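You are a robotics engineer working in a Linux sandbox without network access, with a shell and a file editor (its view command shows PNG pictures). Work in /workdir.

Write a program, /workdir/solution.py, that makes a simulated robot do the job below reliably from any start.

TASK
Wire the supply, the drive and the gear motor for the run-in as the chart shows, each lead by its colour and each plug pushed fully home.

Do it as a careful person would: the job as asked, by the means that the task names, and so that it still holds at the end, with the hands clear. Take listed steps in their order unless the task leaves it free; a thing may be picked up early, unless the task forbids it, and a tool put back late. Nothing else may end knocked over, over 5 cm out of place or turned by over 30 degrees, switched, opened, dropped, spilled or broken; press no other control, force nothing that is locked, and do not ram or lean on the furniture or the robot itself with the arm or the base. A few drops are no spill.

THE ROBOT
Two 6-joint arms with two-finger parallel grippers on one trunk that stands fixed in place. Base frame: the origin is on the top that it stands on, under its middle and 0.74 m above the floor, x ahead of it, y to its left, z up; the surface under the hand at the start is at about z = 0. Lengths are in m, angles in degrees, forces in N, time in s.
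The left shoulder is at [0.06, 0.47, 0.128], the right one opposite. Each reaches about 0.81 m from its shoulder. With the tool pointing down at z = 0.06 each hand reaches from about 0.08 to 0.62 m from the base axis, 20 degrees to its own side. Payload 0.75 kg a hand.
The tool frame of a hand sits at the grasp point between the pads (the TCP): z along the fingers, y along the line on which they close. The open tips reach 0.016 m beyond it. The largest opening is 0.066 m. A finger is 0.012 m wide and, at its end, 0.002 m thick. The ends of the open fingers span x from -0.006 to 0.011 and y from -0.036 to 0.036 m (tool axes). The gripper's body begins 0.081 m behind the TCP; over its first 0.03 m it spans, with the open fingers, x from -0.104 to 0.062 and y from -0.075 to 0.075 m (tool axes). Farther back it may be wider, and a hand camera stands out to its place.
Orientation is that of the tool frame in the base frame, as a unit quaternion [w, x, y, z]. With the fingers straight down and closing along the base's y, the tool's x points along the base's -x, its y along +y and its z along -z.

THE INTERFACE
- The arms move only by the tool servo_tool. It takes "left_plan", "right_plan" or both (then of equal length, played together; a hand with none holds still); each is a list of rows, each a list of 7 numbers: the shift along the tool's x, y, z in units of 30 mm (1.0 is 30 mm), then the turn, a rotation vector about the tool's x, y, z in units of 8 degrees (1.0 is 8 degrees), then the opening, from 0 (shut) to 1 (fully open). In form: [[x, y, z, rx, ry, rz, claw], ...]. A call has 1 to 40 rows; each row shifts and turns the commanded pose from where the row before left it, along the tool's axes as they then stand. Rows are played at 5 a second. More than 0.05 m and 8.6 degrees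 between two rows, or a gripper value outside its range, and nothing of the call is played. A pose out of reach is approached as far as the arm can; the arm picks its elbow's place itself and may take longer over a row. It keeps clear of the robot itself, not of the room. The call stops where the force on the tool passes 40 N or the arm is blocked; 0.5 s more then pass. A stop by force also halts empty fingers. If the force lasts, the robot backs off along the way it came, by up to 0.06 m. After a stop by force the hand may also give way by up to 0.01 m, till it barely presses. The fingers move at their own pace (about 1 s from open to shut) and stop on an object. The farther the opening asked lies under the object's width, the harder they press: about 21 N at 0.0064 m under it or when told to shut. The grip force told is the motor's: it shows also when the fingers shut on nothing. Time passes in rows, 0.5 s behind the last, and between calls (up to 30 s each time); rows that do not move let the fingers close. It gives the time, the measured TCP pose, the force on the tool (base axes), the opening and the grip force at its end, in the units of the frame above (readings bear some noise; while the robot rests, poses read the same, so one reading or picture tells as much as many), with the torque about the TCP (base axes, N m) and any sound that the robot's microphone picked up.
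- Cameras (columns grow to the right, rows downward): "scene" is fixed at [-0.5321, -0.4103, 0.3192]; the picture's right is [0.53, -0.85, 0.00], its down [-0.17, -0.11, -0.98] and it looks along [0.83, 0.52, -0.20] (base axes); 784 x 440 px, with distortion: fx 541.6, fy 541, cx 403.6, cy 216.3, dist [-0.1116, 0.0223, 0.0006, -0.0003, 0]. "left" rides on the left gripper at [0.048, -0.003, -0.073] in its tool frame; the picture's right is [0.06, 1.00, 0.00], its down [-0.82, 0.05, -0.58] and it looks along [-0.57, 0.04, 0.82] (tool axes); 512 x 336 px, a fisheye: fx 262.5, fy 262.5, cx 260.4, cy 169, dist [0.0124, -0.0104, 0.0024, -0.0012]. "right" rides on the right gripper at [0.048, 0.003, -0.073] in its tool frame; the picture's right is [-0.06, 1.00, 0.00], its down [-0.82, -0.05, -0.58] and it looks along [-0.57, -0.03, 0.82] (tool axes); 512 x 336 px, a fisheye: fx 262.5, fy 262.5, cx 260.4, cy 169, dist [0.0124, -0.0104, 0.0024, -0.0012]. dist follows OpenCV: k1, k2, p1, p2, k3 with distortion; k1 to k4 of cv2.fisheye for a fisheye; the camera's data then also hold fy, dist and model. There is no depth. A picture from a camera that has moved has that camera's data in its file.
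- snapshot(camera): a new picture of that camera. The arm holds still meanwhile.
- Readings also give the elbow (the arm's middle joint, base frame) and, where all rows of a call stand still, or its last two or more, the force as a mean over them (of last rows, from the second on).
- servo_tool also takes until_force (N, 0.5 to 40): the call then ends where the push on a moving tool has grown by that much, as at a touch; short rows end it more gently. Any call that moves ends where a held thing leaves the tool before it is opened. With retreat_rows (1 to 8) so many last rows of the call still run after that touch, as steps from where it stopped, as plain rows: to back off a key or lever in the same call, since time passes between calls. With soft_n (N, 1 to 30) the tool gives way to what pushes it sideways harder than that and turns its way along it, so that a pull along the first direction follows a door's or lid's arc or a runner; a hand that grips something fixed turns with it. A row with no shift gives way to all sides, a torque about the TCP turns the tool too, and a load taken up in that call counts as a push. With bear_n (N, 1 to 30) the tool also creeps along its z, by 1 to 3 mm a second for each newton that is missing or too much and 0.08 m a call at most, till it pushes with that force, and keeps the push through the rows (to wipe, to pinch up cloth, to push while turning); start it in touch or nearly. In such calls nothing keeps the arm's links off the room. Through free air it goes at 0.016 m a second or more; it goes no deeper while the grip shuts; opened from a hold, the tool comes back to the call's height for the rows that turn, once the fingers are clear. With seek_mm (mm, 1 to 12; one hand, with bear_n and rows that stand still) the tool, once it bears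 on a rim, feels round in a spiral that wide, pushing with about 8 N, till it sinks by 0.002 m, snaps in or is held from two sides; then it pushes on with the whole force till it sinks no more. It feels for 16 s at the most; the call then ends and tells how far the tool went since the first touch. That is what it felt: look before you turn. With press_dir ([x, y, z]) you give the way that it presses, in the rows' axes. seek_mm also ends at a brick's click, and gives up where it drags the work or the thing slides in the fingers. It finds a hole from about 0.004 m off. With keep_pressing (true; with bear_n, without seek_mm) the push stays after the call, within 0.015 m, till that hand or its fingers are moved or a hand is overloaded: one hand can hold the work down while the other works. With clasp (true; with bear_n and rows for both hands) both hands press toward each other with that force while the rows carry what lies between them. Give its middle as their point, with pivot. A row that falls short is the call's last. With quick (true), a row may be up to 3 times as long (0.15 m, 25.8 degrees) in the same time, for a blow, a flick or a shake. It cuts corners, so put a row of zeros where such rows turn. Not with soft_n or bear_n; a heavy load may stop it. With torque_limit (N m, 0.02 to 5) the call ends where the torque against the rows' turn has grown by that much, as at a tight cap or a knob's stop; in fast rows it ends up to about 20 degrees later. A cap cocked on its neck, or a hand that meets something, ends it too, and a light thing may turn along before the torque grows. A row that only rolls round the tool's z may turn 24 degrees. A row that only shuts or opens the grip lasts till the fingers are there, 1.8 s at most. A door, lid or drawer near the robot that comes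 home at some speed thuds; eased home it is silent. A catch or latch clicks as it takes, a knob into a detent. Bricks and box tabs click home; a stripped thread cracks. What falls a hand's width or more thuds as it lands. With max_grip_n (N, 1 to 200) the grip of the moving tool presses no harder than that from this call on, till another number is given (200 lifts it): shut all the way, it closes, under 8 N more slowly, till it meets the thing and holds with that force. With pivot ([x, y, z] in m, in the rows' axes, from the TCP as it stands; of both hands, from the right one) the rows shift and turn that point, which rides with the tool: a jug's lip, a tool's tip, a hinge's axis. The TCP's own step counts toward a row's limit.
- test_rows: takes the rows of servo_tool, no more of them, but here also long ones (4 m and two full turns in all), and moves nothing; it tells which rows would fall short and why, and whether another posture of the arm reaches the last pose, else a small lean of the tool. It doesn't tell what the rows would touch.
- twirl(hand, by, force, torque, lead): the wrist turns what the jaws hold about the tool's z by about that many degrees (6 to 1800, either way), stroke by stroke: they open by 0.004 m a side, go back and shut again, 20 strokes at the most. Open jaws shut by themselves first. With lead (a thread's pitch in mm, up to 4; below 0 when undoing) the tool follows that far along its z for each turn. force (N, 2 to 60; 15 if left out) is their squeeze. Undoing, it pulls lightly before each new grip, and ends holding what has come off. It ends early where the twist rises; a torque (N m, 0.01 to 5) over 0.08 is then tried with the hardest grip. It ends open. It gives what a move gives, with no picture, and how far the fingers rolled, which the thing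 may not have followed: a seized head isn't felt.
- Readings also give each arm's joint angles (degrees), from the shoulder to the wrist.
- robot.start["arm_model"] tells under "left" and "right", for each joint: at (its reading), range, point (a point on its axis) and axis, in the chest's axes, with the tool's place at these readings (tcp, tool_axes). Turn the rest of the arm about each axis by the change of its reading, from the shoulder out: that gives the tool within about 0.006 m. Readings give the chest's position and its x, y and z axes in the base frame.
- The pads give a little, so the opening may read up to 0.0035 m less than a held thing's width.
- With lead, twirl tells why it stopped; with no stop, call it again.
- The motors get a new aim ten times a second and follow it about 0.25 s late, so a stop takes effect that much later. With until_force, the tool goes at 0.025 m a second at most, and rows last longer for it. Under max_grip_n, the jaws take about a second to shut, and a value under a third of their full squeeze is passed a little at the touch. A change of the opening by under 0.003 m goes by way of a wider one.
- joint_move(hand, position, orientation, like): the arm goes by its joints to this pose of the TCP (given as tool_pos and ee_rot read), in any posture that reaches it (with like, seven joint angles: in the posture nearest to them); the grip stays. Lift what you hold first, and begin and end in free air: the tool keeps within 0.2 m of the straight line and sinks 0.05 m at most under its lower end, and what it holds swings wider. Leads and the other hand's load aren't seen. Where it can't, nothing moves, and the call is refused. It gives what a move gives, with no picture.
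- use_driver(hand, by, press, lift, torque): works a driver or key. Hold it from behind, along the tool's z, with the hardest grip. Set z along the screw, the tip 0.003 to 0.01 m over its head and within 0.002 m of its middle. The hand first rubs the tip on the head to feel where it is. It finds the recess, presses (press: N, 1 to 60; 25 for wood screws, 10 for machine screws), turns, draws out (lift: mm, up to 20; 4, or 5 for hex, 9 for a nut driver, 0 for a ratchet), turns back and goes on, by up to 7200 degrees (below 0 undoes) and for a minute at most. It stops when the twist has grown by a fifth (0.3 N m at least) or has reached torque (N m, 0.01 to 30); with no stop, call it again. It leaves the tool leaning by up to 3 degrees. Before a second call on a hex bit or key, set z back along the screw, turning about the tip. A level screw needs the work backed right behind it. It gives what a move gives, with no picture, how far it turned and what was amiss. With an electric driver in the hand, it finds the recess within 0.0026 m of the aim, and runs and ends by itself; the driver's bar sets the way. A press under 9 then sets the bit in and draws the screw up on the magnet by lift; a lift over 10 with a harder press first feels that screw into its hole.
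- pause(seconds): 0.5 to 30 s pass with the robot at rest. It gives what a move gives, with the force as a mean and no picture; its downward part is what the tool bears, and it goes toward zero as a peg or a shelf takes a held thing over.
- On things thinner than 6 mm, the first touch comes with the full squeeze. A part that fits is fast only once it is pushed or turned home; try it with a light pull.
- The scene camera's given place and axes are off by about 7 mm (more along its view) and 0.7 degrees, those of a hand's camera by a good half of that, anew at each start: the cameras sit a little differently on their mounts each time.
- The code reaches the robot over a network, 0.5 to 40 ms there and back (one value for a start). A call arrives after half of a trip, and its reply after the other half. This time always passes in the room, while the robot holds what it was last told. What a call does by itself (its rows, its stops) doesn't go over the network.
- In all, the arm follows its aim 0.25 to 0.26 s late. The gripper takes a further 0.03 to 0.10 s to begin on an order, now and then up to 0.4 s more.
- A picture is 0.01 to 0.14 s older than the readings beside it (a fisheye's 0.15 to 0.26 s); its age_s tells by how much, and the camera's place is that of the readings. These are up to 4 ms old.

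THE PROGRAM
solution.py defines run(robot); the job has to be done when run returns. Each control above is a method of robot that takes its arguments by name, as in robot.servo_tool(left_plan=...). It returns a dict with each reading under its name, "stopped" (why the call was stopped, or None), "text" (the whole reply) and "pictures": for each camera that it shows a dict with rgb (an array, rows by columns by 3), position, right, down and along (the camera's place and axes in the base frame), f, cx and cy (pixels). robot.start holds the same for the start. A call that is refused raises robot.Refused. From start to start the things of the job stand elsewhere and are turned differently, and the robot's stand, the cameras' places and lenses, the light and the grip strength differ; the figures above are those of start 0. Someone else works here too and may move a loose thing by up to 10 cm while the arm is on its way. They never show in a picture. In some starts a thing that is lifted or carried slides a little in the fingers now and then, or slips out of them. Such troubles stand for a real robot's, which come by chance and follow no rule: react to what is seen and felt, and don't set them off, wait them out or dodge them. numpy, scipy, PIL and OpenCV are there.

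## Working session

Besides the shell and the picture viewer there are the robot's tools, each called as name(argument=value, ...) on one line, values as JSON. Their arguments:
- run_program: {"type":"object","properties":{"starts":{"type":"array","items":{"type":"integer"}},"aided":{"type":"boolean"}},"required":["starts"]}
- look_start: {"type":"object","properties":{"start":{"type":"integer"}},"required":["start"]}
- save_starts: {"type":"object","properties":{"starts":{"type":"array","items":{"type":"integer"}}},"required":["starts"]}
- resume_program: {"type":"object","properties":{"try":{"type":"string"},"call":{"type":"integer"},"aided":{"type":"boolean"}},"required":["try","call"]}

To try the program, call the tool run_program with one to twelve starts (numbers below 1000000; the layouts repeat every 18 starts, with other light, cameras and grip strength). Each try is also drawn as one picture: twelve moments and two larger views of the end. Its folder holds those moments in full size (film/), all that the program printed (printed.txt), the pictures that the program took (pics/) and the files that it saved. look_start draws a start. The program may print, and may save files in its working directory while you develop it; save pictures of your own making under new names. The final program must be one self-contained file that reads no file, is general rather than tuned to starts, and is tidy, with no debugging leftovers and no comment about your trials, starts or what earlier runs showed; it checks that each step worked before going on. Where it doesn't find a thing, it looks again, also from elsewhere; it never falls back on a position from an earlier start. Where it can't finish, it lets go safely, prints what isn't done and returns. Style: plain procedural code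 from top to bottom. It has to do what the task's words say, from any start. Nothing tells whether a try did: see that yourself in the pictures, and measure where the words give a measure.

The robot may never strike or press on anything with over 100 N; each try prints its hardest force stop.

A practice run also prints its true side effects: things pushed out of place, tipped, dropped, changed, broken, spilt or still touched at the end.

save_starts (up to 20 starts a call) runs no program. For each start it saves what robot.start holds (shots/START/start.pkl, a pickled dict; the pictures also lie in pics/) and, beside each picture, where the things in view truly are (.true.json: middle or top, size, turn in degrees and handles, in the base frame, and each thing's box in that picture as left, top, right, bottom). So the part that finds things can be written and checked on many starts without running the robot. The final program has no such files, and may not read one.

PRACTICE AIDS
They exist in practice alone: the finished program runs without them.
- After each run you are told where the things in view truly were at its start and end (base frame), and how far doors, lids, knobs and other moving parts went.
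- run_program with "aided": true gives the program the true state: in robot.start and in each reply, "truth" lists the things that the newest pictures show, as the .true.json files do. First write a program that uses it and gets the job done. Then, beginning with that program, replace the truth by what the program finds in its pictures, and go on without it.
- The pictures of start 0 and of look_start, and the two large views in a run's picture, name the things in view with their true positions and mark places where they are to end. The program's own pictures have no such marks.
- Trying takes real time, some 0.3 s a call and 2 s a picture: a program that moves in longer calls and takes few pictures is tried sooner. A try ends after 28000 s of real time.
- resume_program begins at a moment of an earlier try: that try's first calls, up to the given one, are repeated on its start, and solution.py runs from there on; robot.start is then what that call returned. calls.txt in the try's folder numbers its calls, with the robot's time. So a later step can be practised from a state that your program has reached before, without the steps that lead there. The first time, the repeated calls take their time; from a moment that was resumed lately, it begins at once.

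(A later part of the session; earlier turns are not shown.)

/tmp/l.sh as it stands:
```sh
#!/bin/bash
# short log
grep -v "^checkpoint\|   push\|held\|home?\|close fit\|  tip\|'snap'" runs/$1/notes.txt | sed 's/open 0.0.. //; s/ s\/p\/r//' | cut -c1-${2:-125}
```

```bash
cd /workdir; grep -v "held\|close fit\|checkpoint" runs/036_start11/notes.txt | sed -n 95,330p | sed 's/open 0.0.. //; s/ s\/p\/r//' | cut -c1-130
```

```text
[260] survey left -0.08 0.33 0 [([-0.077, -0.314], -56, 0, 0.96)]
[262] survey left -0.05 0.2 -20 [([-0.077, -0.315], -58, 0, 1.0)]
[264] survey left -0.11 0.06 0 [([-0.077, -0.315], -58, 0, 1.0)]
[266] survey left -0.13 0.1 -20 [([-0.077, -0.315], -58, 0, 1.0)]
[270] survey right -0.11 0.06 0 [([-0.077, -0.315], -58, 0, 0.96)]
[274] survey left -0.05 0.06 -20 [([-0.078, -0.316], -59, 0, 0.97)]
[278] survey left -0.12 0.2 0 [([-0.077, -0.315], -57, 0, 0.9)]
[281] survey right -0.05 0.06 -20 [([-0.077, -0.315], -57, 0, 0.9)]
[283] survey right -0.13 0.1 -20 [([-0.076, -0.322], -59, 0, 1.0)]
[283] GRIP left orange None cable [-0.164 -0.366] 0 180 0 0 cost 2.5
[290] shut 0.0 0.0021 [ 0.3 -1.3 -0.5]
[291] lay down at [-0.1205 -0.313   0.0157] [87.6141  0.      0.    ] 
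[296] == LEAD black 0 [0, 2, 3, 0] {'red': 9.6, 'black': 4.2, 'orange': 6.6, 'green': 9.7}
[296] GRIP right black - body [-0.064  0.205] -48 0 19 0 cost 1.8
[304] shut 0.0 0.0141 [ 0.1  0.2 -0.6]
[305] pull [-0.0622  0.2037] to [-0.07   0.029  0.09 ] -78 end [-0.1156  0.316 ] -> [-0.1156  0.316 ] 97
[309]    tip [-25.2  -2.   -0.5] off [0.1 0.7 0.2]
[316]    push 1 [ 1.3  0.6 -0.3] [11.1  6.4 -2.2] [0. 0. 0.]
[317]    push 5 [4.5 0.8 0.2] [ 6.5  4.2 -1.5] [0. 0. 0.]
[318]    push 8 [5.5 0.6 0.4] [ 8.2  4.5 -2.4] [ 0.  -0.6 -0.1]
[319]    push 12 [6.6 0.7 0.4] [ 9.5  5.4 -3.5] [ 0.  -1.2 -0.5]
[320]    push 15 [7.5 0.5 0.3] [13.3  7.1 -4.6] [ 0.  -2.1 -0.8]
[321]    push 19 [9.8 0.4 0.3] [17.5 10.4 -4.6] [ 0.  -3.  -1.1]
[322]    push 22 [9.8 0.4 0.1] [12.4  7.  -5.5] [ 0.  -3.8 -1.5]
[323]    push 26 [10.   0.4  0.3] [21.7 10.8 -4.3] [ 0.  -4.7 -1.9]
[324]    tip [10.4  0.4  0.2] off [0.1 1.3 0.4]
[326]    tip [-29.5  -1.5  -0.5] off [0.1 0.6 0.3]
[331]    push 1 [ 1.2 -0.2 -0.1] [ 6.2  4.2 -2.5] [0. 0. 0.]
[332]    push 5 [ 4.3  0.2 -0. ] [11.5  7.7 -1.1] [0. 0. 0.]
[333]    push 8 [ 5.6  0.1 -0.1] [12.8  8.9 -2. ] [ 0. -0.  0.]
[334]    push 12 [6.6 0.3 0. ] [14.6 10.8 -4.4] [ 0.  -0.3  0.1]
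[335]    push 15 [ 9.   0.3 -0.1] [15.6 10.9 -5.2] [ 0.  -0.8 -0. ]
[336]    push 19 [ 9.1  0.3 -0.1] [13.8  8.6 -5.3] [ 0.  -1.4 -0. ]
[337]    push 22 [ 9.4  0.3 -0. ] [16.3 10.9 -5.8] [ 0.  -2.1 -0. ]
[338]    push 26 [9.6 0.5 0.2] [22.5 14.3 -6.8] [ 0.  -3.1 -0.2]
[339]    tip [10.2  0.4  0.5] off [-0.2  1.2  0.2]
[341]    tip [-29.6  -1.8   0.8] off [0.1 0.8 0.2]
[345]    push 0 [ 0.6 -0.1 -0.1] [10.   7.  -2.5] [0. 0. 0.]
[346]    push 4 [ 3.3  0.4 -0.4] [10.   7.5 -4.3] [0. 0. 0.]
[347]    push 7 [ 5.   0.3 -1.2] [ 5.3  3.7 -4. ] [ 0.  -0.2  0.2]
[348]    push 11 [ 5.9  0.2 -1. ] [16.1  9.3 -3.2] [ 0.  -0.7  1.1]
[349]    push 14 [ 8.5  0.1 -0.9] [12.5  9.8 -5.6] [ 0.  -1.1  1.7]
[350]    push 18 [ 8.8  0.3 -0.9] [19.1 13.3 -6.3] [ 0.  -1.7  2.4]
[351]    push 21 [ 9.3  0.8 -0.8] [22.7 14.7 -6.2] [ 0.  -2.4  2.9]
[352]    tip [9.8 0.7 0.5] off [0.  1.4 0.3]
[354]    tip [-28.1  -2.3   0.3] off [-0.   0.9  0.3]
[358]    push 1 [0.6 0.2 0.2] [ 9.9  6.5 -2.7] [0. 0. 0.]
[359]    push 4 [2.9 0.4 1. ] [ 9.6  6.6 -1.6] [0. 0. 0.]
[360]    push 8 [5.1 0.2 1.5] [10.4  6.9 -1.7] [ 0.  -0.4 -0.7]
[361]    push 11 [6.1 0.  1.5] [10.8  7.2 -2.1] [ 0.  -0.7 -1.8]
[362]    push 15 [7.7 0.1 1.5] [12.8  6.9 -2.7] [ 0.  -1.1 -3. ]
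[363]    push 18 [ 8.8 -0.3  0.3] [11.6  2.6  9.1] [ 0.  -1.6 -4.3]
[364]    push 22 [ 9.3 -0.2  0.5] [18.6 10.9 -2. ] [ 0.  -1.9 -4.5]
[365]    push 25 [ 9.7 -0.3  0.1] [18.4  9.   3.9] [ 0.  -2.5 -5.2]
[366]    push 29 [10.1 -0.3  0.7] [23.9 14.3 -3.1] [ 0.  -3.2 -5.6]
[367]    tip [10.  -0.3 -0.1] off [-0.1  1.1  0.4]
[369]    tip [-29.9  -1.5   0.3] off [-0.   0.4 -0.2]
[373]    push 0 [ 0.6 -0.1  0. ] [ 8.9  5.5 -2.7] [0. 0. 0.]
[374]    push 4 [2.4 0.4 0.6] [ 2.9  2.9 -4.7] [0. 0. 0.]
[375]    push 7 [2.3 0.3 0.8] [17.5 12.  -4.5] [0. 0. 0.]
[376]    tip [0.4 2.6 2. ] off [0.4 0.9 0.3]
[378]    tip [-28.9  -1.8  -1.1] off [0.1 0.8 0.3]
[382]    push 1 [0.  0.8 0.5] [11.5  5.9 -1.7] [0. 0. 0.]
[383]    push 4 [2.1 1.9 0.6] [11.8  6.1 -1.8] [0. 0. 0.]
[384]    push 8 [3.8 1.9 0.7] [12.2  7.5 -3.2] [0. 0. 0.]
[385]    push 11 [4.7 1.9 0.7] [11.1  4.9 -3.5] [ 0.  -1.4 -0.7]
[386]    push 15 [7.  2.1 0.5] [ 4.6 -0.2 -4. ] [ 0.  -3.  -1.2]
[387]    push 18 [ 7.3  1.5 -0.1] [ 8.5 -3.3  6.6] [ 0.  -4.8 -1.8]
[388]    push 22 [7.9 1.6 0.3] [13.5  2.5 -2.4] [ 0.  -6.3 -1.8]
[389]    push 25 [8.7 1.4 0.2] [15.3  2.3 -2.7] [ 0.  -7.9 -2.4]
[390]    push 29 [ 9.1  0.6 -1.4] [16.2  0.8  7. ] [ 0.  -9.4 -2.8]
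   !! call 391 None [('heard', 'snap')]
[391]    push 32 [13.5  0.7 -1. ] [ 9.5 -1.5 -4.6] [  0.  -10.7  -2.1]
[392]    push 34 [13.6  0.3 -1.3] [14.2 -2.7  6.4] [  0.  -10.7  -2.1]
[397]    home? - 1.0 1.0 [-0.1  0.3  0.2] [ 0.3 -0.8 -0.6]
[397] == LEAD black 1 [0, 0, 3, 0] {'red': 7.7, 'black': -4.0, 'orange': 6.6, 'green': 9.6}
[399] survey right -0.11 0.21 0 [([-0.079, 0.308], 77, 0, 1.0)]
[399] GRIP right black 0 V body [-0.079  0.308] 77 0 14 0 cost 0.5
[407] shut 0.0 0.0137 [ 0.2  0.3 -0.7]
[411]    tip [-13.4  -0.7   0.1] off [ 0.5  1.5 -0.1]
[418]    push 1 [ 0.7 -0.   0.2] [ 8.8  1.8 -1.4] [0. 0. 0.]
[419]    push 5 [ 3.3 -0.1  0.2] [10.6  3.5 -2.2] [0. 0. 0.]
[420]    push 8 [ 5.9 -0.1  0.3] [10.7  2.5 -2.3] [ 0.  -0.1 -0.2]
[421]    push 12 [7.9 0.  0.4] [13.3  5.6 -4.3] [ 0.  -0.1 -0.4]
[422]    push 15 [ 9.2 -0.1  0.2] [16.5  6.6 -5.1] [ 0.  -0.4 -0.9]
[423]    push 19 [11.3 -0.3  0.2] [15.3  4.8 -4.3] [ 0.  -0.6 -1.3]
   !! call 424 None [('heard', 'snap')]
[424]    push 22 [12.7 -0.3  0. ] [20.1  7.4 -6.1] [ 0.  -0.9 -1.7]
[431]    home? 0 V 1.0 1.0 [-0.4 -0.   0.1] [ 0.2 -0.4 -0.1]
[431] == LEAD orange 2 [0, 0, 3, 0] {'red': 7.7, 'orange': 6.6, 'green': 9.7}
[435] survey left -0.11 0.21 0 [([-0.068, -0.31], -16, 0, 0.88), ([-0.108, -0.326], 57, 0, 0.81)]
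[435] GRIP left orange MOTOR body [-0.068 -0.31 ] -16 8 5 0 cost 3.3
[442] shut 0.0 0.0139 [-0.4  0.4  0.5]
[446]    tip [-17.   -0.7   0.8] off [-0.1 -0.4 -0. ]
[450]    push 1 [ 0.3 -0.1  0.3] [ 9.8 -6.9 -2.2] [0. 0. 0.]
[451]    push 4 [ 0.6 -0.4  0.2] [11.9 -9.4 -2.7] [0. 0. 0.]
[452]    tip [ 0.1 -0.4  1.1] off [ 0.  -0.4 -0.2]
[454]    tip [-18.5  -0.    0.2] off [ 0.2 -0.2 -0. ]
[460]    push 1 [ 0.3  0.5 -0.9] [ 12.6 -10.4  -3.5] [0. 0. 0.]
[461]    tip [0.3 0.6 0.1] off [ 0.  -0.5 -0.1]
[463]    tip [-18.3   0.2   0.1] off [-0.1 -0.2 -0.1]
[467]    push 1 [-0.7 -0.2 -0.5] [ 7.5 -6.6 -4.2] [0. 0. 0.]
[468]    push 4 [ 0.8 -0.3 -0.7] [12.7 -9.2 -2.1] [0. 0. 0.]
[469]    tip [ 0.5 -0.4  1.9] off [-0.  -0.4 -0.3]
[471]    tip [-18.1   0.7  -1.1] off [ 0.2 -0.1 -0.1]
[478]    push 1 [-1.2 -0.3  1.5] [10.  -7.3 -2.7] [0. 0. 0.]
[479]    push 4 [ 0.1 -0.4  1.5] [ 14.2 -10.6  -3. ] [0. 0. 0.]
[480]    tip [ 0.4 -0.1  1.4] off [ 0.  -0.5 -0.2]
[482]    tip [-18.1   0.9  -0.9] off [ 0.3 -0.4 -0.3]
[486]    push 1 [-1.5 -1.2  0.4] [ 9.  -7.5 -3.3] [0. 0. 0.]
[487]    push 4 [-0.2 -1.1  0.4] [11.4 -9.1 -3.5] [0. 0. 0.]
[488]    push 8 [ 1.5 -1.3  0.5] [ 13.8 -11.1  -4.6] [0. 0. 0.]
[489]    tip [ 0.9 -0.6  2.4] off [ 0.3 -0.3 -0.2]
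[491]    tip [-18.9   0.5  -1.1] off [-0.2 -0.1  0. ]
[498]    push 1 [-0.8  0.5  0.9] [12.2 -9.7 -2.6] [0. 0. 0.]
[499]    tip [0.1 0.1 1.2] off [-0.  -0.3 -0.1]
[501] lay down at [-0.1067 -0.2967  0.0179] [0. 5. 0.] 
[506] == LEAD orange 2 [0, 0, 4, 0] {'red': 7.7, 'orange': 5.5, 'green': 9.6}
[508] survey left -0.11 0.21 0 [([-0.139, -0.267], 137, 0, 1.0), ([-0.103, -0.3], -8, 0, 0.96)]
[508] GRIP left orange MOTOR body [-0.139 -0.267] 137 0 5 0 cost 3.6
[515] shut 0.0 0.0138 [ 0.8 -0.5 -1. ]
[519]    tip [-17.3   0.2   2. ] off [ 0.1 -0.4 -0. ]
[523]    push 1 [ 0.3 -0.7 -0.5] [ 8.3 -7.3 -2.1] [0. 0. 0.]
[524]    push 4 [ 0.9 -1.1 -0.4] [12.1 -8.9 -0.7] [0. 0. 0.]
[525]    tip [-0.1 -1.3  0.8] off [ 0.1 -0.2 -0.3]
[527]    tip [-18.1  -0.7   0.8] off [-0.2 -0.   0.2]
[532]    push 2 [ 0.2 -0.7 -0.5] [11.9 -9.2 -3.1] [0. 0. 0.]
[533]    tip [-0.3  0.3 -0. ] off [-0.  -0.5 -0.1]
[535]    tip [-18.9   0.1   0.5] off [-0.1 -0.5 -0.4]
[541]    push 2 [-0.5 -1.3 -0.7] [10.6 -8.9 -1.3] [0. 0. 0.]
[542]    push 5 [-0.3 -2.1 -0.3] [13.7 -8.8 -2.7] [0. 0. 0.]
[543]    tip [-0.6 -3.5  3.8] off [ 0.2 -0.3 -0.3]
[545]    tip [-19.2   0.6  -0.8] off [ 0.3 -0.  -0. ]
[545]    lost, or no room to push
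[547] lay down at [-0.12   -0.3069  0.0179] [90.  5.  0.] 
[552] == LEAD orange 2 [0, 0, 5, 0] {'red': 7.7, 'orange': 6.2, 'green': 9.6}
[554] survey left -0.11 0.21 0 [([-0.108, -0.232], -13, 0, 1.0), ([-0.108, -0.307], 44, 0, 0.95)]
[554] GRIP left orange motor POWER body [-0.108 -0.307] 44 0 19 0 cost 0.6
[561] shut 0.0 0.0138 [-0.4  0.4  1.8]
[562] pull [-0.1053 -0.3006] to [-0.1   -0.311  0.09 ] 0 end [-0.108  -0.2323] -> [-0.108  -0.2323] 41
[566]    tip [-30.4  -2.3   9.4] off [ 0.1 -0.1 -0.1]
[566]    lost, or no room to push
[568] lay down at [-0.0803 -0.2105  0.0191] [60. 19.  0.] 
[573] == LEAD orange 2 [0, 0, 6, 0] {'red': 7.7, 'orange': 6.8, 'green': 13.0}
[575] survey left -0.11 0.21 0 [([-0.108, -0.217], -16, 0, 1.0)]
[577] survey left -0.14 0.25 -20 [([-0.108, -0.217], 163, 0, 0.8)]
[577] GRIP left orange MOTOR body [-0.108 -0.217] 163 0 5 11 cost 3.9
[584] shut 0.0 0.014 [-0.1  0.7  0.4]
[588]    tip [-16.8  -0.2   0.7] off [ 0.  -0.4 -0.3]
[595]    push -1 [-4.4 -2.2 -0.9] [11.7 -4.5 -5.6] [0. 0. 0.]
[596]    push 2 [-2.8 -2.8 -1. ] [13.7 -4.1 -6.3] [0. 0. 0.]
[597]    tip [-3.1 -3.1 -2.6] off [-0.  -0.2 -0.3]
[599]    tip [-11.4   3.7   1.7] off [ 0.1 -0.2 -0.2]
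[606]    push 0 [-2.2 -0.3  1.2] [16.1 -8.1 -0.8] [0. 0. 0.]
[607]    tip [ 0.6 -2.2  2.8] off [ 0.4 -0.6 -0.2]
[609]    tip [-18.5   3.6  -6.3] off [-0.  -0.6 -0.3]
[609]    lost, or no room to push
[611] lay down at [-0.1177 -0.3069  0.0193] [89.0436  4.9079 11.041 ] 
[616] == LEAD red 2 [0, 0, 7, 0] {'red': 7.7, 'orange': 9.4, 'green': 9.7}
[616] GRIP right red None body [-0.133  0.243] 78 0 10 0 cost 0.9
[624] shut 0.0 0.0137 [-0.6  0.8 -1.8]
[625] lay down at [-0.06    0.5411  0.0184] [90. 10.  0.] towing
[631] == LEAD orange 2 [1, 0, 7, 0] {'red': 11.7, 'orange': 9.4, 'green': 9.7}
[634] survey left -0.11 0.21 0 [([-0.11, -0.189], -99, 0, 1.0), ([-0.109, -0.29], -124, 0, 0.89)]
[634] GRIP left orange motor POWER body [-0.109 -0.29 ] -124 -16 25 0 cost 2.4
[641] shut 0.0 0.0141 [-0.8 -0.2  1.4]
[642] pull [-0.1087 -0.2882] to [-0.1   -0.331  0.09 ] -78 end [-0.11   -0.1892] -> [-0.11   -0.1892] 76
[646]    tip [-13.2   0.2   1.1] off [-0.2 -0.6 -0.6]
[652]    push 1 [0.5 0.  0.2] [ 9.4 -1.9 -2.1] [0. 0. 0.]
[653]    push 5 [2.6 0.  0.1] [13.8 -3.7 -3.3] [0. 0. 0.]
[654]    tip [ 0.6 -1.2  1.8] off [-0.1 -0.6 -0.6]
[656]    tip [-13.2   0.5   0. ] off [-0.2  0.1 -0.2]
[662]    push 1 [-1.2 -1.4  1.2] [11.3 -1.1 -2.3] [0. 0. 0.]
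[663]    push 4 [ 0.3 -1.4  1.3] [12.1 -2.1 -2.7] [0. 0. 0.]
[664]    tip [ 0.2 -0.8  1.6] off [-0.1 -0.5 -0.4]
[666]    tip [-12.6   0.7   0.2] off [ 0.1 -0.4 -0.6]
[673]    push 1 [-1.2 -0.7  0.3] [ 9.3 -1.  -2. ] [0. 0. 0.]
[674]    push 4 [ 0.6 -0.7  0.5] [13.6 -1.4 -3.2] [0. 0. 0.]
[675]    tip [ 0.4 -1.2  2.1] off [-0.  -0.4 -0.5]
[677]    tip [-13.4   0.6   0.3] off [-0.1 -0.5 -0.3]
[684]    push 0 [-2.1 -0.3  1.5] [11.  -1.2 -1.7] [0. 0. 0.]
[685]    push 4 [ 0.4 -0.6  2.6] [14.5 -2.3 -1.7] [0. 0. 0.]
[686]    tip [ 0.2 -0.1  1.4] off [ 0.2 -0.5 -0.6]
[688]    tip [-10.1  -0.1  -1.2] off [-0.7 -0.6 -0.5]
[695]    push 1 [-0.5 -0.6  0.6] [ 7.8 -0.5 -1.5] [0. 0. 0.]
[696]    push 5 [ 1.3 -0.5  0.6] [14.9 -3.5 -4.2] [0. 0. 0.]
[697]    tip [0.3 0.6 0.5] off [ 0.3 -0.2 -0.5]
[699]    tip [-13.1   0.7  -0.3] off [-0.1 -0.4 -0.4]
[706]    push 1 [-0.8  1.4  0.5] [12.9 -7.2 -4. ] [0. 0. 0.]
[707]    tip [0.1 0.9 0.5] off [-0.3 -0.6 -0.5]
[708] lay down at [-0.0759 -0.3011  0.0193] [90. 25.  0.] 
[715] == LEAD orange 2 [1, 0, 8, 0] {'red': 11.7, 'orange': 8.3, 'green': 13.5}
[717] survey left -0.11 0.21 0 [([-0.088, -0.321], -155, 0, 1.0), ([-0.138, -0.324], -134, 0, 0.91)]
[717] GRIP left orange motor POWER body [-0.138 -0.324] -134 0 25 -5 cost 1.5
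[724] shut 0.0 0.0137 [-1.2  0.2  0.6]
[725] pull [-0.137  -0.3236] to [-0.07  -0.251  0.09 ] -78 end [-0.0877 -0.3211] -> [-0.0877 -0.3211] -89
[732]    tip [-12.9  -0.1   1.4] off [ 0.3 -0.8 -0.7]
[739]    push 2 [0.3 0.5 1. ] [12.1 -2.5 -4.5] [0. 0. 0.]
[740]    tip [ 0.4 -0.7  0.7] off [-0.2 -0.6 -0.4]
[742]    tip [-13.7   1.2   0.5] off [-0.2 -0.7 -0.6]
[748]    push 1 [-0.3  0.1  0.4] [10.9 -2.  -3.9] [0. 0. 0.]
[749]    push 5 [ 1.4 -0.   0.2] [13.9 -3.9 -3.4] [0. 0. 0.]
[750]    tip [ 0.6 -1.2  1.2] off [ 0.  -0.6 -0.6]
[752]    tip [-13.1   1.3  -0.2] off [-0.2 -0.9 -0.3]
[759]    push 1 [-0.3 -0.4 -0.2] [13.  -2.6 -4.7] [0. 0. 0.]
[760]    tip [ 0.3 -0.7  0.8] off [ 0.1 -0.6 -0.6]
[762]    tip [-13.7   1.    0.5] off [-0.4 -0.6 -0.1]
[769]    push 1 [-0.2  0.2  1.1] [ 8.7 -2.3 -3. ] [0. 0. 0.]
[770]    push 5 [1.3 0.2 1. ] [14.5 -4.4 -2.4] [0. 0. 0.]
[771]    tip [ 0.5 -0.   0.5] off [-0.  -0.6 -0.5]
[773]    tip [-13.5   0.3  -0.3] off [-0.1 -0.5 -0.5]
[780]    push 0 [-1.9 -1.2  0.1] [11.1  0.5 -4.1] [0. 0. 0.]
[781]    push 4 [-0.1 -1.4 -0.1] [16.2 -2.4 -3.2] [0. 0. 0.]
[782]    tip [0.4 0.2 0.8] off [ 0.1 -0.7 -0.7]
[784]    tip [-13.    1.   -0.6] off [-0.  -0.7 -0.2]
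[791]    push 1 [-1.3  1.3  0.4] [ 9.9 -4.8 -3.6] [0. 0. 0.]
[792]    push 5 [0.6 1.3 0.7] [18.5 -5.7 -4.5] [0. 0. 0.]
[793]    tip [ 0.5 -0.9  1.5] off [-0.  -0.6 -0.4]
[794] lay down at [-0.1211 -0.3017  0.02  ] [92.3273 24.8984 -5.5139] 
[801] == LEAD orange 2 [1, 0, 9, 0] {'red': 11.7, 'orange': 9.0, 'green': 12.0}
[803] survey left -0.14 0.25 -20 [([-0.126, -0.302], 85, 0, 1.0), ([-0.079, -0.312], 16, 0, 0.89)]
[803] GRIP left orange motor POWER body [-0.079 -0.312] 16 0 19 0 cost 1.3
[810] shut 0.0 0.0138 [-0.1  3.2  1.6]
[811] pull [-0.0787 -0.3106] to [-0.07  -0.251  0.09 ] 0 end [-0.1256 -0.3025] -> [-0.1256 -0.3025] -49
[815]    tip [-20.    0.   -0.5] off [ 0.1  0.  -0.1]
[819]    push 1 [0.1 0.1 0.6] [10.7 -6.4 -1.5] [0. 0. 0.]
[820]    push 4 [3.7 0.9 0.8] [ 7.7 -3.8 -4.3] [0. 0. 0.]
[821]    push 8 [6.1 0.9 0.8] [ 7.8 -5.9 -3.6] [ 0.  -0.6 -0.7]
[822]    push 11 [6.5 0.6 0.5] [17.4 -9.7 -0.5] [ 0.  -1.1 -1.3]
[823]    push 15 [7.4 0.7 0.6] [ 22.5 -12.1  -1.8] [ 0.  -1.3 -2.1]
[824]    tip [8.5 0.7 0.4] off [ 0.1  0.1 -0. ]
[826]    tip [-27.4  -0.8  -3.2] off [-0.4 -0.   0.2]
[833]    push 1 [-0.2 -0.5 -0.3] [ 8.3 -4.3 -1.6] [0. 0. 0.]
[834]    push 4 [ 3.8 -0.7  0.2] [11.3 -6.8 -0.7] [0. 0. 0.]
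[835]    push 8 [6.3 0.1 0.3] [ 8.6 -5.1 -3.3] [ 0.   0.6 -0.1]
[836]    push 11 [7.9 0.  0.2] [14.1 -6.9 -4.3] [ 0.   0.6 -0.3]
```

```bash
cd /workdir; grep -h "push\|GRIP\|snap\| tip" runs/035_start10/notes.txt | sed 's/open 0.0.. //; s/ s\/p\/r//' | cut -c1-110 | head -90; echo; grep -v "held\|close fit\|checkpoint" runs/036_start11/notes.txt | sed -n 331,400p | sed 's/open 0.0.. //; s/ s\/p\/r//' | cut -c1-130
```

```text
[36] GRIP left red 24 V body [-0.11   0.295] 88 0 19 0 cost 0.0
[49]    tip [-28.9   0.6   0. ] off [-0.  -0.1 -0.1]
[56]    push 2 [ 1.  -0.5 -0.6] [-3.   7.9 -1. ] [0. 0. 0.]
[57]    push 5 [ 3.8  0.2 -0.5] [-5.5  5.8  1.5] [0. 0. 0.]
[58]    push 9 [ 7.   0.3 -0.5] [-6.6  8.9  1.3] [ 0.  -0.   0.2]
[59]    push 12 [ 8.6  0.3 -0.7] [-9.8 10.6  4.7] [ 0.  -0.2  0.5]
[60]    push 16 [10.6  0.  -0.5] [-11.    6.6   1.9] [ 0.  -0.2  0.9]
   !! call 61 None [('heard', 'snap')]
[61]    push 19 [13.4  0.1 -0.7] [-14.3  11.    4. ] [ 0.  -0.2  1. ]
[62]    push 21 [13.5  0.1 -0.8] [-17.3  11.4   6.6] [ 0.  -0.2  1. ]
[69] GRIP left red + body [-0.113  0.096] -72 0 19 0 cost 0.4
[80]    tip [-27.3  -0.1   1. ] off [-0.1  0.1  0.2]
[84]    push 1 [0.4 0.3 0.3] [-0.8  6.8  0.9] [0. 0. 0.]
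[85]    push 4 [ 1.9 -0.2 -0.4] [-1.7  5.4 -0.4] [0. 0. 0.]
[86]    push 8 [ 3.7 -0.4 -0.6] [-4.4  6.4  1.4] [0. 0. 0.]
[87]    push 11 [ 6.9 -0.4 -0.5] [-4.7  6.6  2.2] [0.  0.3 0.4]
[88]    push 15 [ 7.6 -0.4 -0.6] [-6.6 10.   0.9] [0.  0.4 0.7]
[89]    push 18 [ 8.5 -0.4 -0.8] [-8.9 11.4  2.5] [0.  0.8 1. ]
[90]    push 22 [ 8.9 -0.4 -0.7] [-10.   15.   -0.4] [0.  0.9 1.3]
[91]    push 25 [ 9.7 -0.6 -0.8] [-12.   11.1   3.4] [0.  1.1 1.5]
   !! call 92 None [('heard', 'snap')]
[92]    push 29 [13.5 -0.8 -0.8] [-13.6  10.5   3.8] [0.  1.5 1.7]
[93]    push 31 [13.5 -0.8 -0.8] [-15.2   7.    6.8] [0.  1.5 1.7]
[98] GRIP left black 0 V body [-0.07   0.224] 96 -16 19 -5 cost 1.2
[110]    tip [-28.3   1.7  -0.8] off [-0.  -0.  -0.1]
[114]    push 1 [ 0.7  0.1 -0.6] [-1.9  6.5  0.2] [0. 0. 0.]
[115]    push 5 [ 3.5 -0.   0. ] [-4.2  8.5  1.9] [0. 0. 0.]
[116]    push 8 [ 6.3 -0.  -0.1] [-4.   7.   2.1] [ 0.   0.1 -0.1]
[117]    push 12 [ 7.6  0.  -0. ] [-6.5  8.1  3.2] [ 0.   0.3 -0.1]
[118]    push 15 [ 8.6  0.1 -0.2] [-10.3   8.5   5.7] [ 0.   0.4 -0.1]
   !! call 119 None [('heard', 'snap')]
[119]    push 19 [12.1  0.  -0.2] [-9.9 11.2  6. ] [ 0.   0.4 -0.2]
[120]    push 21 [13.5 -0.1 -0.2] [-12.3   8.7   7.2] [ 0.   0.4 -0.2]
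[121]    push 23 [13.5 -0.1 -0.4] [-14.   14.4   6.8] [ 0.   0.4 -0.2]
[122]    push 25 [13.5 -0.2 -0.6] [-17.3  12.2   9.1] [ 0.   0.4 -0.2]
[129] GRIP left black - body [-0.057 -0.03 ] -87 0 19 11 cost 2.7
[140]    tip [-27.6   1.4  -0.4] off [-0.3 -0.1 -0.1]
[144]    push 0 [-0.1 -0.6  0.2] [-1.6  4.   0.6] [0. 0. 0.]
[145]    push 3 [ 1.9  0.4 -0.1] [ 0.4 -4.1 -4.8] [0. 0. 0.]
[146]    push 7 [ 3.   0.1 -0.2] [-5.1 12.6 -0.7] [0. 0. 0.]
[147]    push 10 [ 4.3  0.3 -0.4] [-5.7  9.6  1.2] [ 0. -0.  0.]
[148]    push 14 [ 7.3  0.2 -0.4] [-5.3 10.1  2.8] [ 0.  -0.1  0.2]
[149]    push 17 [ 8.2  0.1 -0.2] [-7.   9.1  4.5] [ 0.  -0.2  0.4]
[150]    push 21 [ 9.   0.  -0.4] [-10.2  19.    2. ] [ 0.  -0.3  0.4]
[151]    push 24 [ 9.5 -0.3 -0.4] [-11.4  19.5   2.9] [ 0.  -0.2  0.4]
   !! call 152 None [('heard', 'snap')]
[152]    push 28 [12.6 -0.5 -0.6] [-10.4  14.4   3.2] [ 0.  -0.   0.5]
[153]    push 30 [13.9 -0.3 -0.9] [-13.3  18.    4.7] [ 0.  -0.   0.5]
[158] GRIP right orange None cable [-0.03  -0.246] 90 0 0 -20 cost 3.1
[168] GRIP right orange None cable [-0.03  -0.218] 90 0 0 -20 cost 3.4
[177] GRIP right green motor ENCODER body [-0.174 -0.118] -91 16 25 -5 cost 1.8
[189]    tip [-23.9  -0.2   5.2] off [-0.2  0.2 -0.1]
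[189]    lost, or no room to push
[196] GRIP right orange None cable [-0.022 -0.154] 90 0 0 -10 cost 4.2
[212] GRIP right green motor ENCODER body [-0.093 -0.117] -25 0 25 0 cost 0.3
[259] GRIP right green ENCODER body [-0.166 -0.006] 113 0 19 0 cost 0.0
[263] GRIP right green ENCODER body [-0.161 -0.005] 93 0 19 0 cost 0.7
[275]    tip [-27.9  -0.6  -1.1] off [-0.1 -0.1  0.1]
[280]    push 2 [ 1.4 -0.6 -0.7] [-3.8 -3.6  0.3] [0. 0. 0.]
[281]    push 6 [ 3.1  0.1 -0.4] [-4.  -4.6  0.1] [0. 0. 0.]
[282]    push 9 [ 6.2 -0.  -0.3] [-5.4 -6.9 -0.1] [ 0.  -0.   0.2]
[283]    push 13 [ 7.6  0.3 -0.6] [-8.7 -7.7  4.1] [0.  0.2 0.4]
[284]    push 16 [ 8.2  0.4 -0.7] [-11.6 -10.4   4.6] [ 0.  -0.   0.6]
[285]    push 20 [10.2  0.7 -0.5] [-10.8  -6.9   4.2] [ 0.  -0.3  0.8]
   !! call 286 None [('heard', 'snap')]
[286]    push 23 [12.8  0.4 -0.8] [-14.4  -8.7   6.2] [ 0.  -0.8  0.9]
[287]    push 25 [12.9  0.5 -1. ] [-15.7  -9.1   6.1] [ 0.  -0.8  0.9]
[294] GRIP right green motor ENCODER body [-0.102 -0.159] -71 0 25 0 cost 0.3
[311] GRIP right green motor ENCODER body [-0.149 -0.221] -75 0 25 -5 cost 0.7
[322]    tip [-26.8  -2.1   0.7] off [-0.1  0.1 -0.2]
[329]    push 1 [ 1.4 -0.5 -0.6] [-2.5 -4.1 -0.8] [0. 0. 0.]
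[330]    push 5 [ 4.4 -0.4 -0.5] [-2.2 -4.2 -0.2] [0. 0. 0.]
[331]    push 8 [ 5.3 -0.2 -1.3] [-13.5  -3.5   4.1] [0.  0.3 0.3]
[332]    push 12 [ 5.6  0.4 -1.8] [-22.7  -6.2   7.4] [0.  0.4 1. ]
[333]    tip [ 5.6 -1.4 -2. ] off [-0.  -0.  -0.1]
[335]    tip [-27.6   0.4  -0. ] off [-0.3  0.  -0.1]
[341]    push 2 [ 2.1 -0.1 -1.1] [-2.1 -1.9 -1.8] [0. 0. 0.]
[342]    push 6 [ 5.1 -0.5 -1.4] [-2.1 -3.6  0.3] [0. 0. 0.]
[343]    push 9 [ 5.8 -0.  -1.8] [-10.5  -4.7   1.8] [0.  0.4 0.9]
[344]    push 13 [ 6.1  0.1 -2.2] [-22.3  -6.    6.9] [0.  0.4 2. ]
[345]    tip [ 5.7 -1.3 -2.1] off [-0.1 -0.3 -0.2]
[347]    tip [-28.5   2.4  -0.1] off [-0.   0.1  0.1]
[353]    push 2 [ 1.9  2.  -0.1] [-2.3 -3.3 -1.2] [0. 0. 0.]
[354]    push 5 [ 4.9  0.3 -0.1] [ 0.6  1.2 -1.7] [0. 0. 0.]
[355]    push 9 [ 7.6 -0.9 -0.7] [-8.4 -5.9  4.5] [ 0.  -0.1  0. ]
[356]    push 12 [ 8.7 -1.  -0.2] [-13.6  -8.8   8.3] [0.  0.5 0.4]
[357]    push 16 [10.2 -1.2 -1.9] [-19.1  -8.2   7.1] [0.  1.1 0.4]
[358]    tip [12.5 -0.5 -0.4] off [-0.  -0.1 -0.1]
[360]    tip [-26.3   1.6  -3.9] off [-0.3 -0.2 -0.3]
[366]    push 2 [ 2.4 -0.5  0. ] [-1.2 -0.9 -2.4] [0. 0. 0.]

[837]    push 15 [8.4 0.1 0.2] [20.7 -9.5 -1.3] [ 0.   0.8 -0.7]
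[838]    tip [8.6 0.6 0.4] off [ 0.1  0.2 -0. ]
[840]    tip [-27.3   0.2  -1.9] off [-0.2  0.1  0.2]
[844]    push 1 [1.  0.6 0.4] [ 6.5 -4.6 -2.1] [0. 0. 0.]
[845]    push 4 [4.6 0.5 0.3] [ 6.3 -3.5 -1.5] [0. 0. 0.]
[846]    push 8 [ 6.4 -0.3 -0.3] [12.8 -6.6 -0.5] [ 0.  -0.3 -0.2]
[847]    push 11 [ 6.6 -0.4 -0.4] [17.9 -8.5 -2.2] [ 0.   0.  -0.1]
[848]    push 15 [ 6.7 -0.5 -0.3] [ 21.6 -10.3  -4.7] [ 0.   0.5 -0.1]
[849]    tip [ 7.2 -0.3  1. ] off [-0.2  0.   0. ]
[851]    tip [-28.2  -0.2  -2. ] off [-0.2 -0.1  0. ]
[858]    push 1 [0.9 0.5 0.1] [11.3 -4.9 -0.4] [0. 0. 0.]
[859]    push 5 [4.9 0.1 0.6] [ 7.8 -3.9 -1.3] [0. 0. 0.]
[860]    push 8 [7.7 0.5 0. ] [12.9 -6.6 -0.6] [ 0.   0.  -0.4]
[861]    push 12 [ 9.1  0.4 -0.2] [14.  -7.5 -2.8] [ 0.  -0.3 -0.4]
[862]    push 15 [ 9.7  0.5 -0.1] [ 18.3 -10.   -3.5] [ 0.  -0.4 -0.5]
[863]    push 19 [10.5  0.4 -0.3] [19.7 -9.3 -5.7] [ 0.  -0.4 -0.8]
[864]    tip [10.8  1.  -1.6] off [-0.   0.1 -0.1]
[866]    tip [-29.1   0.4  -2.3] off [-0.3 -0.1  0.1]
[870]    push 1 [0.4 0.4 0.1] [10.8 -6.6  0.2] [0. 0. 0.]
[871]    push 4 [4.6 0.4 0.5] [10.  -5.3  0. ] [0. 0. 0.]
[872]    push 8 [ 7.9 -0.5  0.2] [11.4 -6.  -1. ] [ 0.  -0.3 -0.3]
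[873]    push 11 [ 9.5 -0.8 -0.7] [10.6 -4.7 -4.3] [ 0.   0.1 -0.5]
[874]    push 15 [10.3 -0.7 -0.7] [13.1 -5.4 -5.8] [ 0.   0.7 -0. ]
[875]    push 18 [10.7 -0.8 -0.8] [22.6 -9.9 -3.8] [0.  1.5 0.2]
[876]    tip [11.9  0.6 -0.7] off [-0.1  0.1 -0.1]
[878]    tip [-29.8   0.2  -1.6] off [ 0.1 -0.3 -0.2]
[882]    push 1 [ 1.  -0.2  0.7] [11.6 -7.  -0.9] [0. 0. 0.]
[883]    push 5 [ 4.7  0.1 -0.2] [12.1 -5.3 -0.2] [0. 0. 0.]
[884]    push 8 [ 8.  -0.2  0.1] [ 5.5 -2.4 -1.7] [ 0.  -0.   0.2]
[885]    push 12 [ 9.  -0.1 -0.1] [15.1 -5.6 -1.6] [0.  0.2 0.1]
[886]    push 15 [ 9.2 -0.2 -0.1] [18.6 -9.  -4.4] [ 0.   0.5 -0. ]
[887]    push 19 [ 9.2 -0.1 -0. ] [ 25.6 -12.1  -2.1] [ 0.   0.9 -0.4]
[888]    tip [10.5 -1.2 -0.3] off [-0.1  0.1  0. ]
[890] lay down at [-0.1205 -0.3003  0.0191] [30. 19.  0.] 
[895] == LEAD orange 2 [1, 0, 10, 0] {'red': 11.7, 'orange': 9.1, 'green': 12.0}
[897] survey left -0.14 0.25 -20 [([-0.125, -0.301], 76, 0, 0.57)]
[899] survey left -0.11 0.21 0 [([-0.116, -0.296], 152, 0, 0.51)]
[899] GRIP left orange MOTOR body [-0.116 -0.296] 152 0 5 0 cost 3.2
[901] not there [([-0.114, -0.295], -36, 0, 0.77)]
[901] == LEAD orange 2 [1, 0, 11, 0] {'red': 11.7, 'orange': 10.3, 'green': 12.0}
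[903] survey left -0.11 0.21 0 [([-0.114, -0.295], -36, 0, 0.54)]
[905] survey left -0.14 0.25 -20 [([-0.114, -0.295], -36, 0, 0.38)]
[905] GRIP left orange motor POWER body [-0.114 -0.295] -36 27 5 0 cost 6.1
[912] shut 0.0 0.0138 [ 1.2 -0.  -0.6]
[913] pull [-0.1139 -0.2953] to [-0.07  -0.371  0.265] 0 end [-0.401  -0.0866] -> [-0.2331 -0.2804] 125
[917]    tip [-21.8  -1.7  -0.1] off [0.1 0.1 0.3]
[924]    push 0 [-2.5 -1.2 -0.1] [16.1 -4.1 -3. ] [0. 0. 0.]
[925]    tip [-1.5 -0.9 -1.9] off [0.1 0.3 0.2]
[927]    tip [-23.2   0.1  -1.9] off [-0.1  0.3  0.3]
[934]    push 1 [-1.8 -0.5  0.7] [17.  -6.9 -1.7] [0. 0. 0.]
[935]    tip [-1.3 -0.4 -1. ] off [ 0.2 -0.1  0.1]
[937]    tip [-26.5   1.6  -1.7] off [ 0.1 -0.1  0.1]
[941]    push 0 [-2.2 -0.7 -0. ] [13.1 -7.  -1.8] [0. 0. 0.]
[942]    tip [-2.  -0.8 -0.5] off [ 0.3 -0.1  0.2]
[944]    tip [-26.3  -1.1  -0.3] off [-0.6  0.3  0.6]
[948]    push 0 [-1.6 -0.2 -0.2] [10.9 -5.9 -1.8] [0. 0. 0.]
[949]    push 3 [-0.3 -1.4 -0.2] [13.1 -5.9 -2.9] [0. 0. 0.]
[950]    tip [-1.5 -1.8 -2.3] off [ 0.5  0.4 -0.1]
[952]    tip [-27.3   0.1  -0. ] off [-0.1  0.1  0.3]
[956]    push 0 [-0.6 -0.5 -0.2] [10.3 -5.4 -2.7] [0. 0. 0.]
[957]    push 4 [ 0.6 -1.5  0.4] [13.6 -6.5 -2. ] [0. 0. 0.]
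[958]    tip [-0.4 -0.4 -1.6] off [0.2 0.  0.6]
[960]    tip [-27.3   0.4  -1.2] off [ 0.  -0.   0.3]
[967]    push 2 [-0.1 -0.6 -0.2] [11.6 -6.2 -2.1] [0. 0. 0.]
[968]    push 6 [ 1.8 -1.2 -0.3] [13.5 -7.1 -3.5] [0. 0. 0.]
[969]    tip [-0.1 -3.  -1.3] off [0.3 0.3 0.2]
[971] lay down at [-0.0843 -0.2892  0.0179] [-0.  5.  0.] 
[976] == LEAD red 2 [1, 0, 12, 0] {'red': 11.7, 'orange': 12.9, 'green': 12.0}
[979] survey right -0.11 0.21 0 [([-0.108, 0.252], -124, 0, 0.98)]
[981] survey right -0.14 0.25 -20 [([-0.107, 0.252], -124, 0, 1.0)]
```

```bash
cd /workdir; ls runs/036_start11 runs/036_start11/film | head -60; sh /tmp/l.sh 036_start11 130 | sed -n '/^\[976\]/,$p'
```

```text
runs/036_start11:
calls.txt
check1023.pkl
check1036.pkl
check1058.pkl
check1061.pkl
check1069.pkl
check1072.pkl
check1073.pkl
check1076.pkl
check1090.pkl
check1099.pkl
check1104.pkl
check1107.pkl
check1113.pkl
check1119.pkl
check1127.pkl
check1135.pkl
check1143.pkl
check155.pkl
check167.pkl
check253.pkl
check296.pkl
check307.pkl
check396.pkl
check409.pkl
check41.pkl
check430.pkl
check444.pkl
check506.pkl
check517.pkl
check552.pkl
check564.pkl
check573.pkl
check58.pkl
check586.pkl
check616.pkl
check631.pkl
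check644.pkl
check715.pkl
check73.pkl
check730.pkl
check801.pkl
check813.pkl
check87.pkl
check895.pkl
check900.pkl
check915.pkl
check976.pkl
check991.pkl
film
film.png
log.pkl
notes.txt
pics
printed.txt
solution.py

runs/036_start11/film:
00_0s.png
[976] == LEAD red 2 [1, 0, 12, 0] {'red': 11.7, 'orange': 12.9, 'green': 12.0}
[979] survey right -0.11 0.21 0 [([-0.108, 0.252], -124, 0, 0.98)]
[981] survey right -0.14 0.25 -20 [([-0.107, 0.252], -124, 0, 1.0)]
[981] GRIP right red + body [-0.107  0.252] -124 0 19 0 cost 1.5
[988] shut 0.0 0.0138 [-1.6 -0.3 -0. ]
[989] pull [-0.1058  0.2531] to [-0.1    0.061  0.09 ] -78 end [0.0936 0.5452] -> [-0.0071  0.3724] 62
[1024] == LEAD red 3 [0, 0, 12, 0] {'red': -4.5, 'orange': 16.3, 'green': 10.0}
[1026] survey right -0.08 0.33 0 [([-0.087, 0.359], 80, 0, 0.98)]
[1026] GRIP right red 24 V body [-0.087  0.359] 80 0 19 0 cost 0.1
[1034] shut 0.0 0.0138 [ 0.   0.9 -0.7]
[1059] == LEAD green 4 [0, 0, 12, 0] {'orange': 16.3, 'green': 10.0}
[1059] GRIP left green None body [-0.081 -0.053] -89 -142 10 0 cost 4.2
[1062] not there [([-0.062, 0.33], 88, 0, 0.98)]
[1062] == LEAD green 4 [0, 0, 12, 1] {'orange': 12.9, 'green': 10.0}
[1065] survey left -0.11 0.06 0 [([-0.081, -0.026], -89, 0, 0.92), ([-0.062, 0.33], 88, 0, 0.68)]
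[1065] GRIP left green None body [-0.081 -0.026] -89 -160 10 0 cost 3.2
   !! call 1069 stopped in row 6 (left hand): the arm was blocked (forearm on something outside); the commanded pose is now the me
[1069] == LEAD green 4 [0, 0, 12, 2] {'orange': 15.9, 'green': 10.7}
[1069] GRIP left green None body [-0.082 -0.024] -94 -142 10 0 cost 5.1
   !! call 1072 stopped in row 10 (left hand): the arm was blocked (upper arm on something outside); the commanded pose is now the
[1072] == LEAD green 4 [0, 0, 12, 3] {'orange': 15.9, 'green': 11.4}
[1072] GRIP left green None body [-0.08  -0.026] -90 -38 -5 -10 cost 7.6
[1074] not there [([-0.082, -0.027], -91, 69, 0.89), ([-0.062, 0.33], 88, 0, 0.68)]
[1074] == LEAD green 4 [0, 0, 12, 4] {'orange': 15.9, 'green': 12.1}
[1074] GRIP left green None body [-0.082 -0.027] -91 142 25 0 cost 7.2
[1077] not there [([-0.08, -0.024], -88, 53, 0.76), ([-0.062, 0.33], 88, 0, 0.68)]
[1077] == LEAD green 4 [0, 0, 12, 5] {'orange': 15.9, 'green': 12.8}
[1077] no grip for green
[1077] == LEAD orange 4 [0, 0, 12, 6] {'orange': 12.9, 'green': 15.5}
[1079] survey left -0.11 0.21 0 [([-0.075, -0.29], 174, 0, 0.95)]
[1081] survey left -0.14 0.25 -20 [([-0.015, -0.344], -120, 0, 0.97), ([-0.074, -0.29], 175, 0, 0.95)]
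[1081] GRIP left orange MOTOR body [-0.074 -0.29 ] 175 -16 5 -11 cost 4.3
[1088] shut 0.0 0.0137 [0.1 1.1 1. ]
[1092]    lost, or no room to push
[1094] lay down at [-0.0957 -0.306   0.0193] [ 90.9564   4.9079 -11.041 ] 
[1099] == LEAD green 4 [0, 0, 13, 6] {'orange': 14.6, 'green': 13.5}
[1101] survey left -0.11 0.06 0 [([-0.081, -0.025], -90, 0, 0.89)]
[1105] survey right -0.11 0.06 0 [([-0.08, -0.026], -88, 0, 0.97)]
[1105] no grip for green
[1105] == LEAD orange 4 [0, 0, 13, 7] {'orange': 11.6, 'green': 19.6}
[1105] GRIP left orange None body [-0.015 -0.344] -120 180 10 -10 cost 0.4
[1108] not there [([-0.133, -0.177], -164, 0, 0.83), ([-0.118, -0.353], -133, 0, 0.7)]
[1108] == LEAD green 4 [0, 0, 14, 7] {'green': 16.2}
[1110] survey left -0.11 0.06 0 [([-0.081, -0.026], -90, 0, 0.92), ([-0.063, 0.314], 86, 0, 0.77)]
[1110] GRIP left green None body [-0.081 -0.026] -90 -160 10 0 cost 8.0
   !! call 1112 stopped in row 8 (left hand): the arm was blocked (forearm on something outside); the commanded pose is now the me
   !! call 1113 stopped in row 5 (left hand): the arm was blocked (forearm on something outside); the commanded pose is now the me
[1113] no way to the grip
[1113] == LEAD green 4 [0, 0, 14, 8] {'green': 14.9}
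[1113] no grip for green
[1113] == LEAD green 4 [0, 0, 14, 9] {'green': 17.6}
[1116] survey left -0.11 0.06 0 [([-0.081, -0.026], -90, 0, 0.92)]
[1120] survey right -0.11 0.06 0 [([-0.081, -0.027], -90, 0, 0.93)]
[1120] no grip for green
[1120] == LEAD green 4 [0, 0, 14, 10] {'green': 18.3}
[1124] survey left -0.11 0.06 0 [([-0.081, -0.026], -89, 0, 0.9)]
[1128] survey right -0.11 0.06 0 [([-0.08, -0.028], -90, 0, 1.0)]
[1128] no grip for green
[1128] == LEAD green 4 [0, 0, 14, 11] {'green': 19.0}
[1132] survey left -0.11 0.06 0 [([-0.081, -0.026], -90, 0, 0.9)]
[1136] survey right -0.11 0.06 0 [([-0.08, -0.029], -87, 0, 1.0)]
[1136] no grip for green
[1136] == LEAD green 4 [0, 0, 14, 12] {'green': 19.7}
[1140] survey left -0.11 0.06 0 [([-0.081, -0.026], -90, 0, 0.9)]
[1144] survey right -0.11 0.06 0 [([-0.08, -0.027], -88, 0, 0.97)]
[1144] no grip for green
[1144] == LEAD green 4 [0, 0, 14, 13] {'green': 20.4}
[1148] survey left -0.11 0.06 0 [([-0.081, -0.026], -89, 0, 0.9)]
[1152] survey right -0.11 0.06 0 [([-0.08, -0.028], -90, 0, 1.0)]
[1152] no grip for green
```

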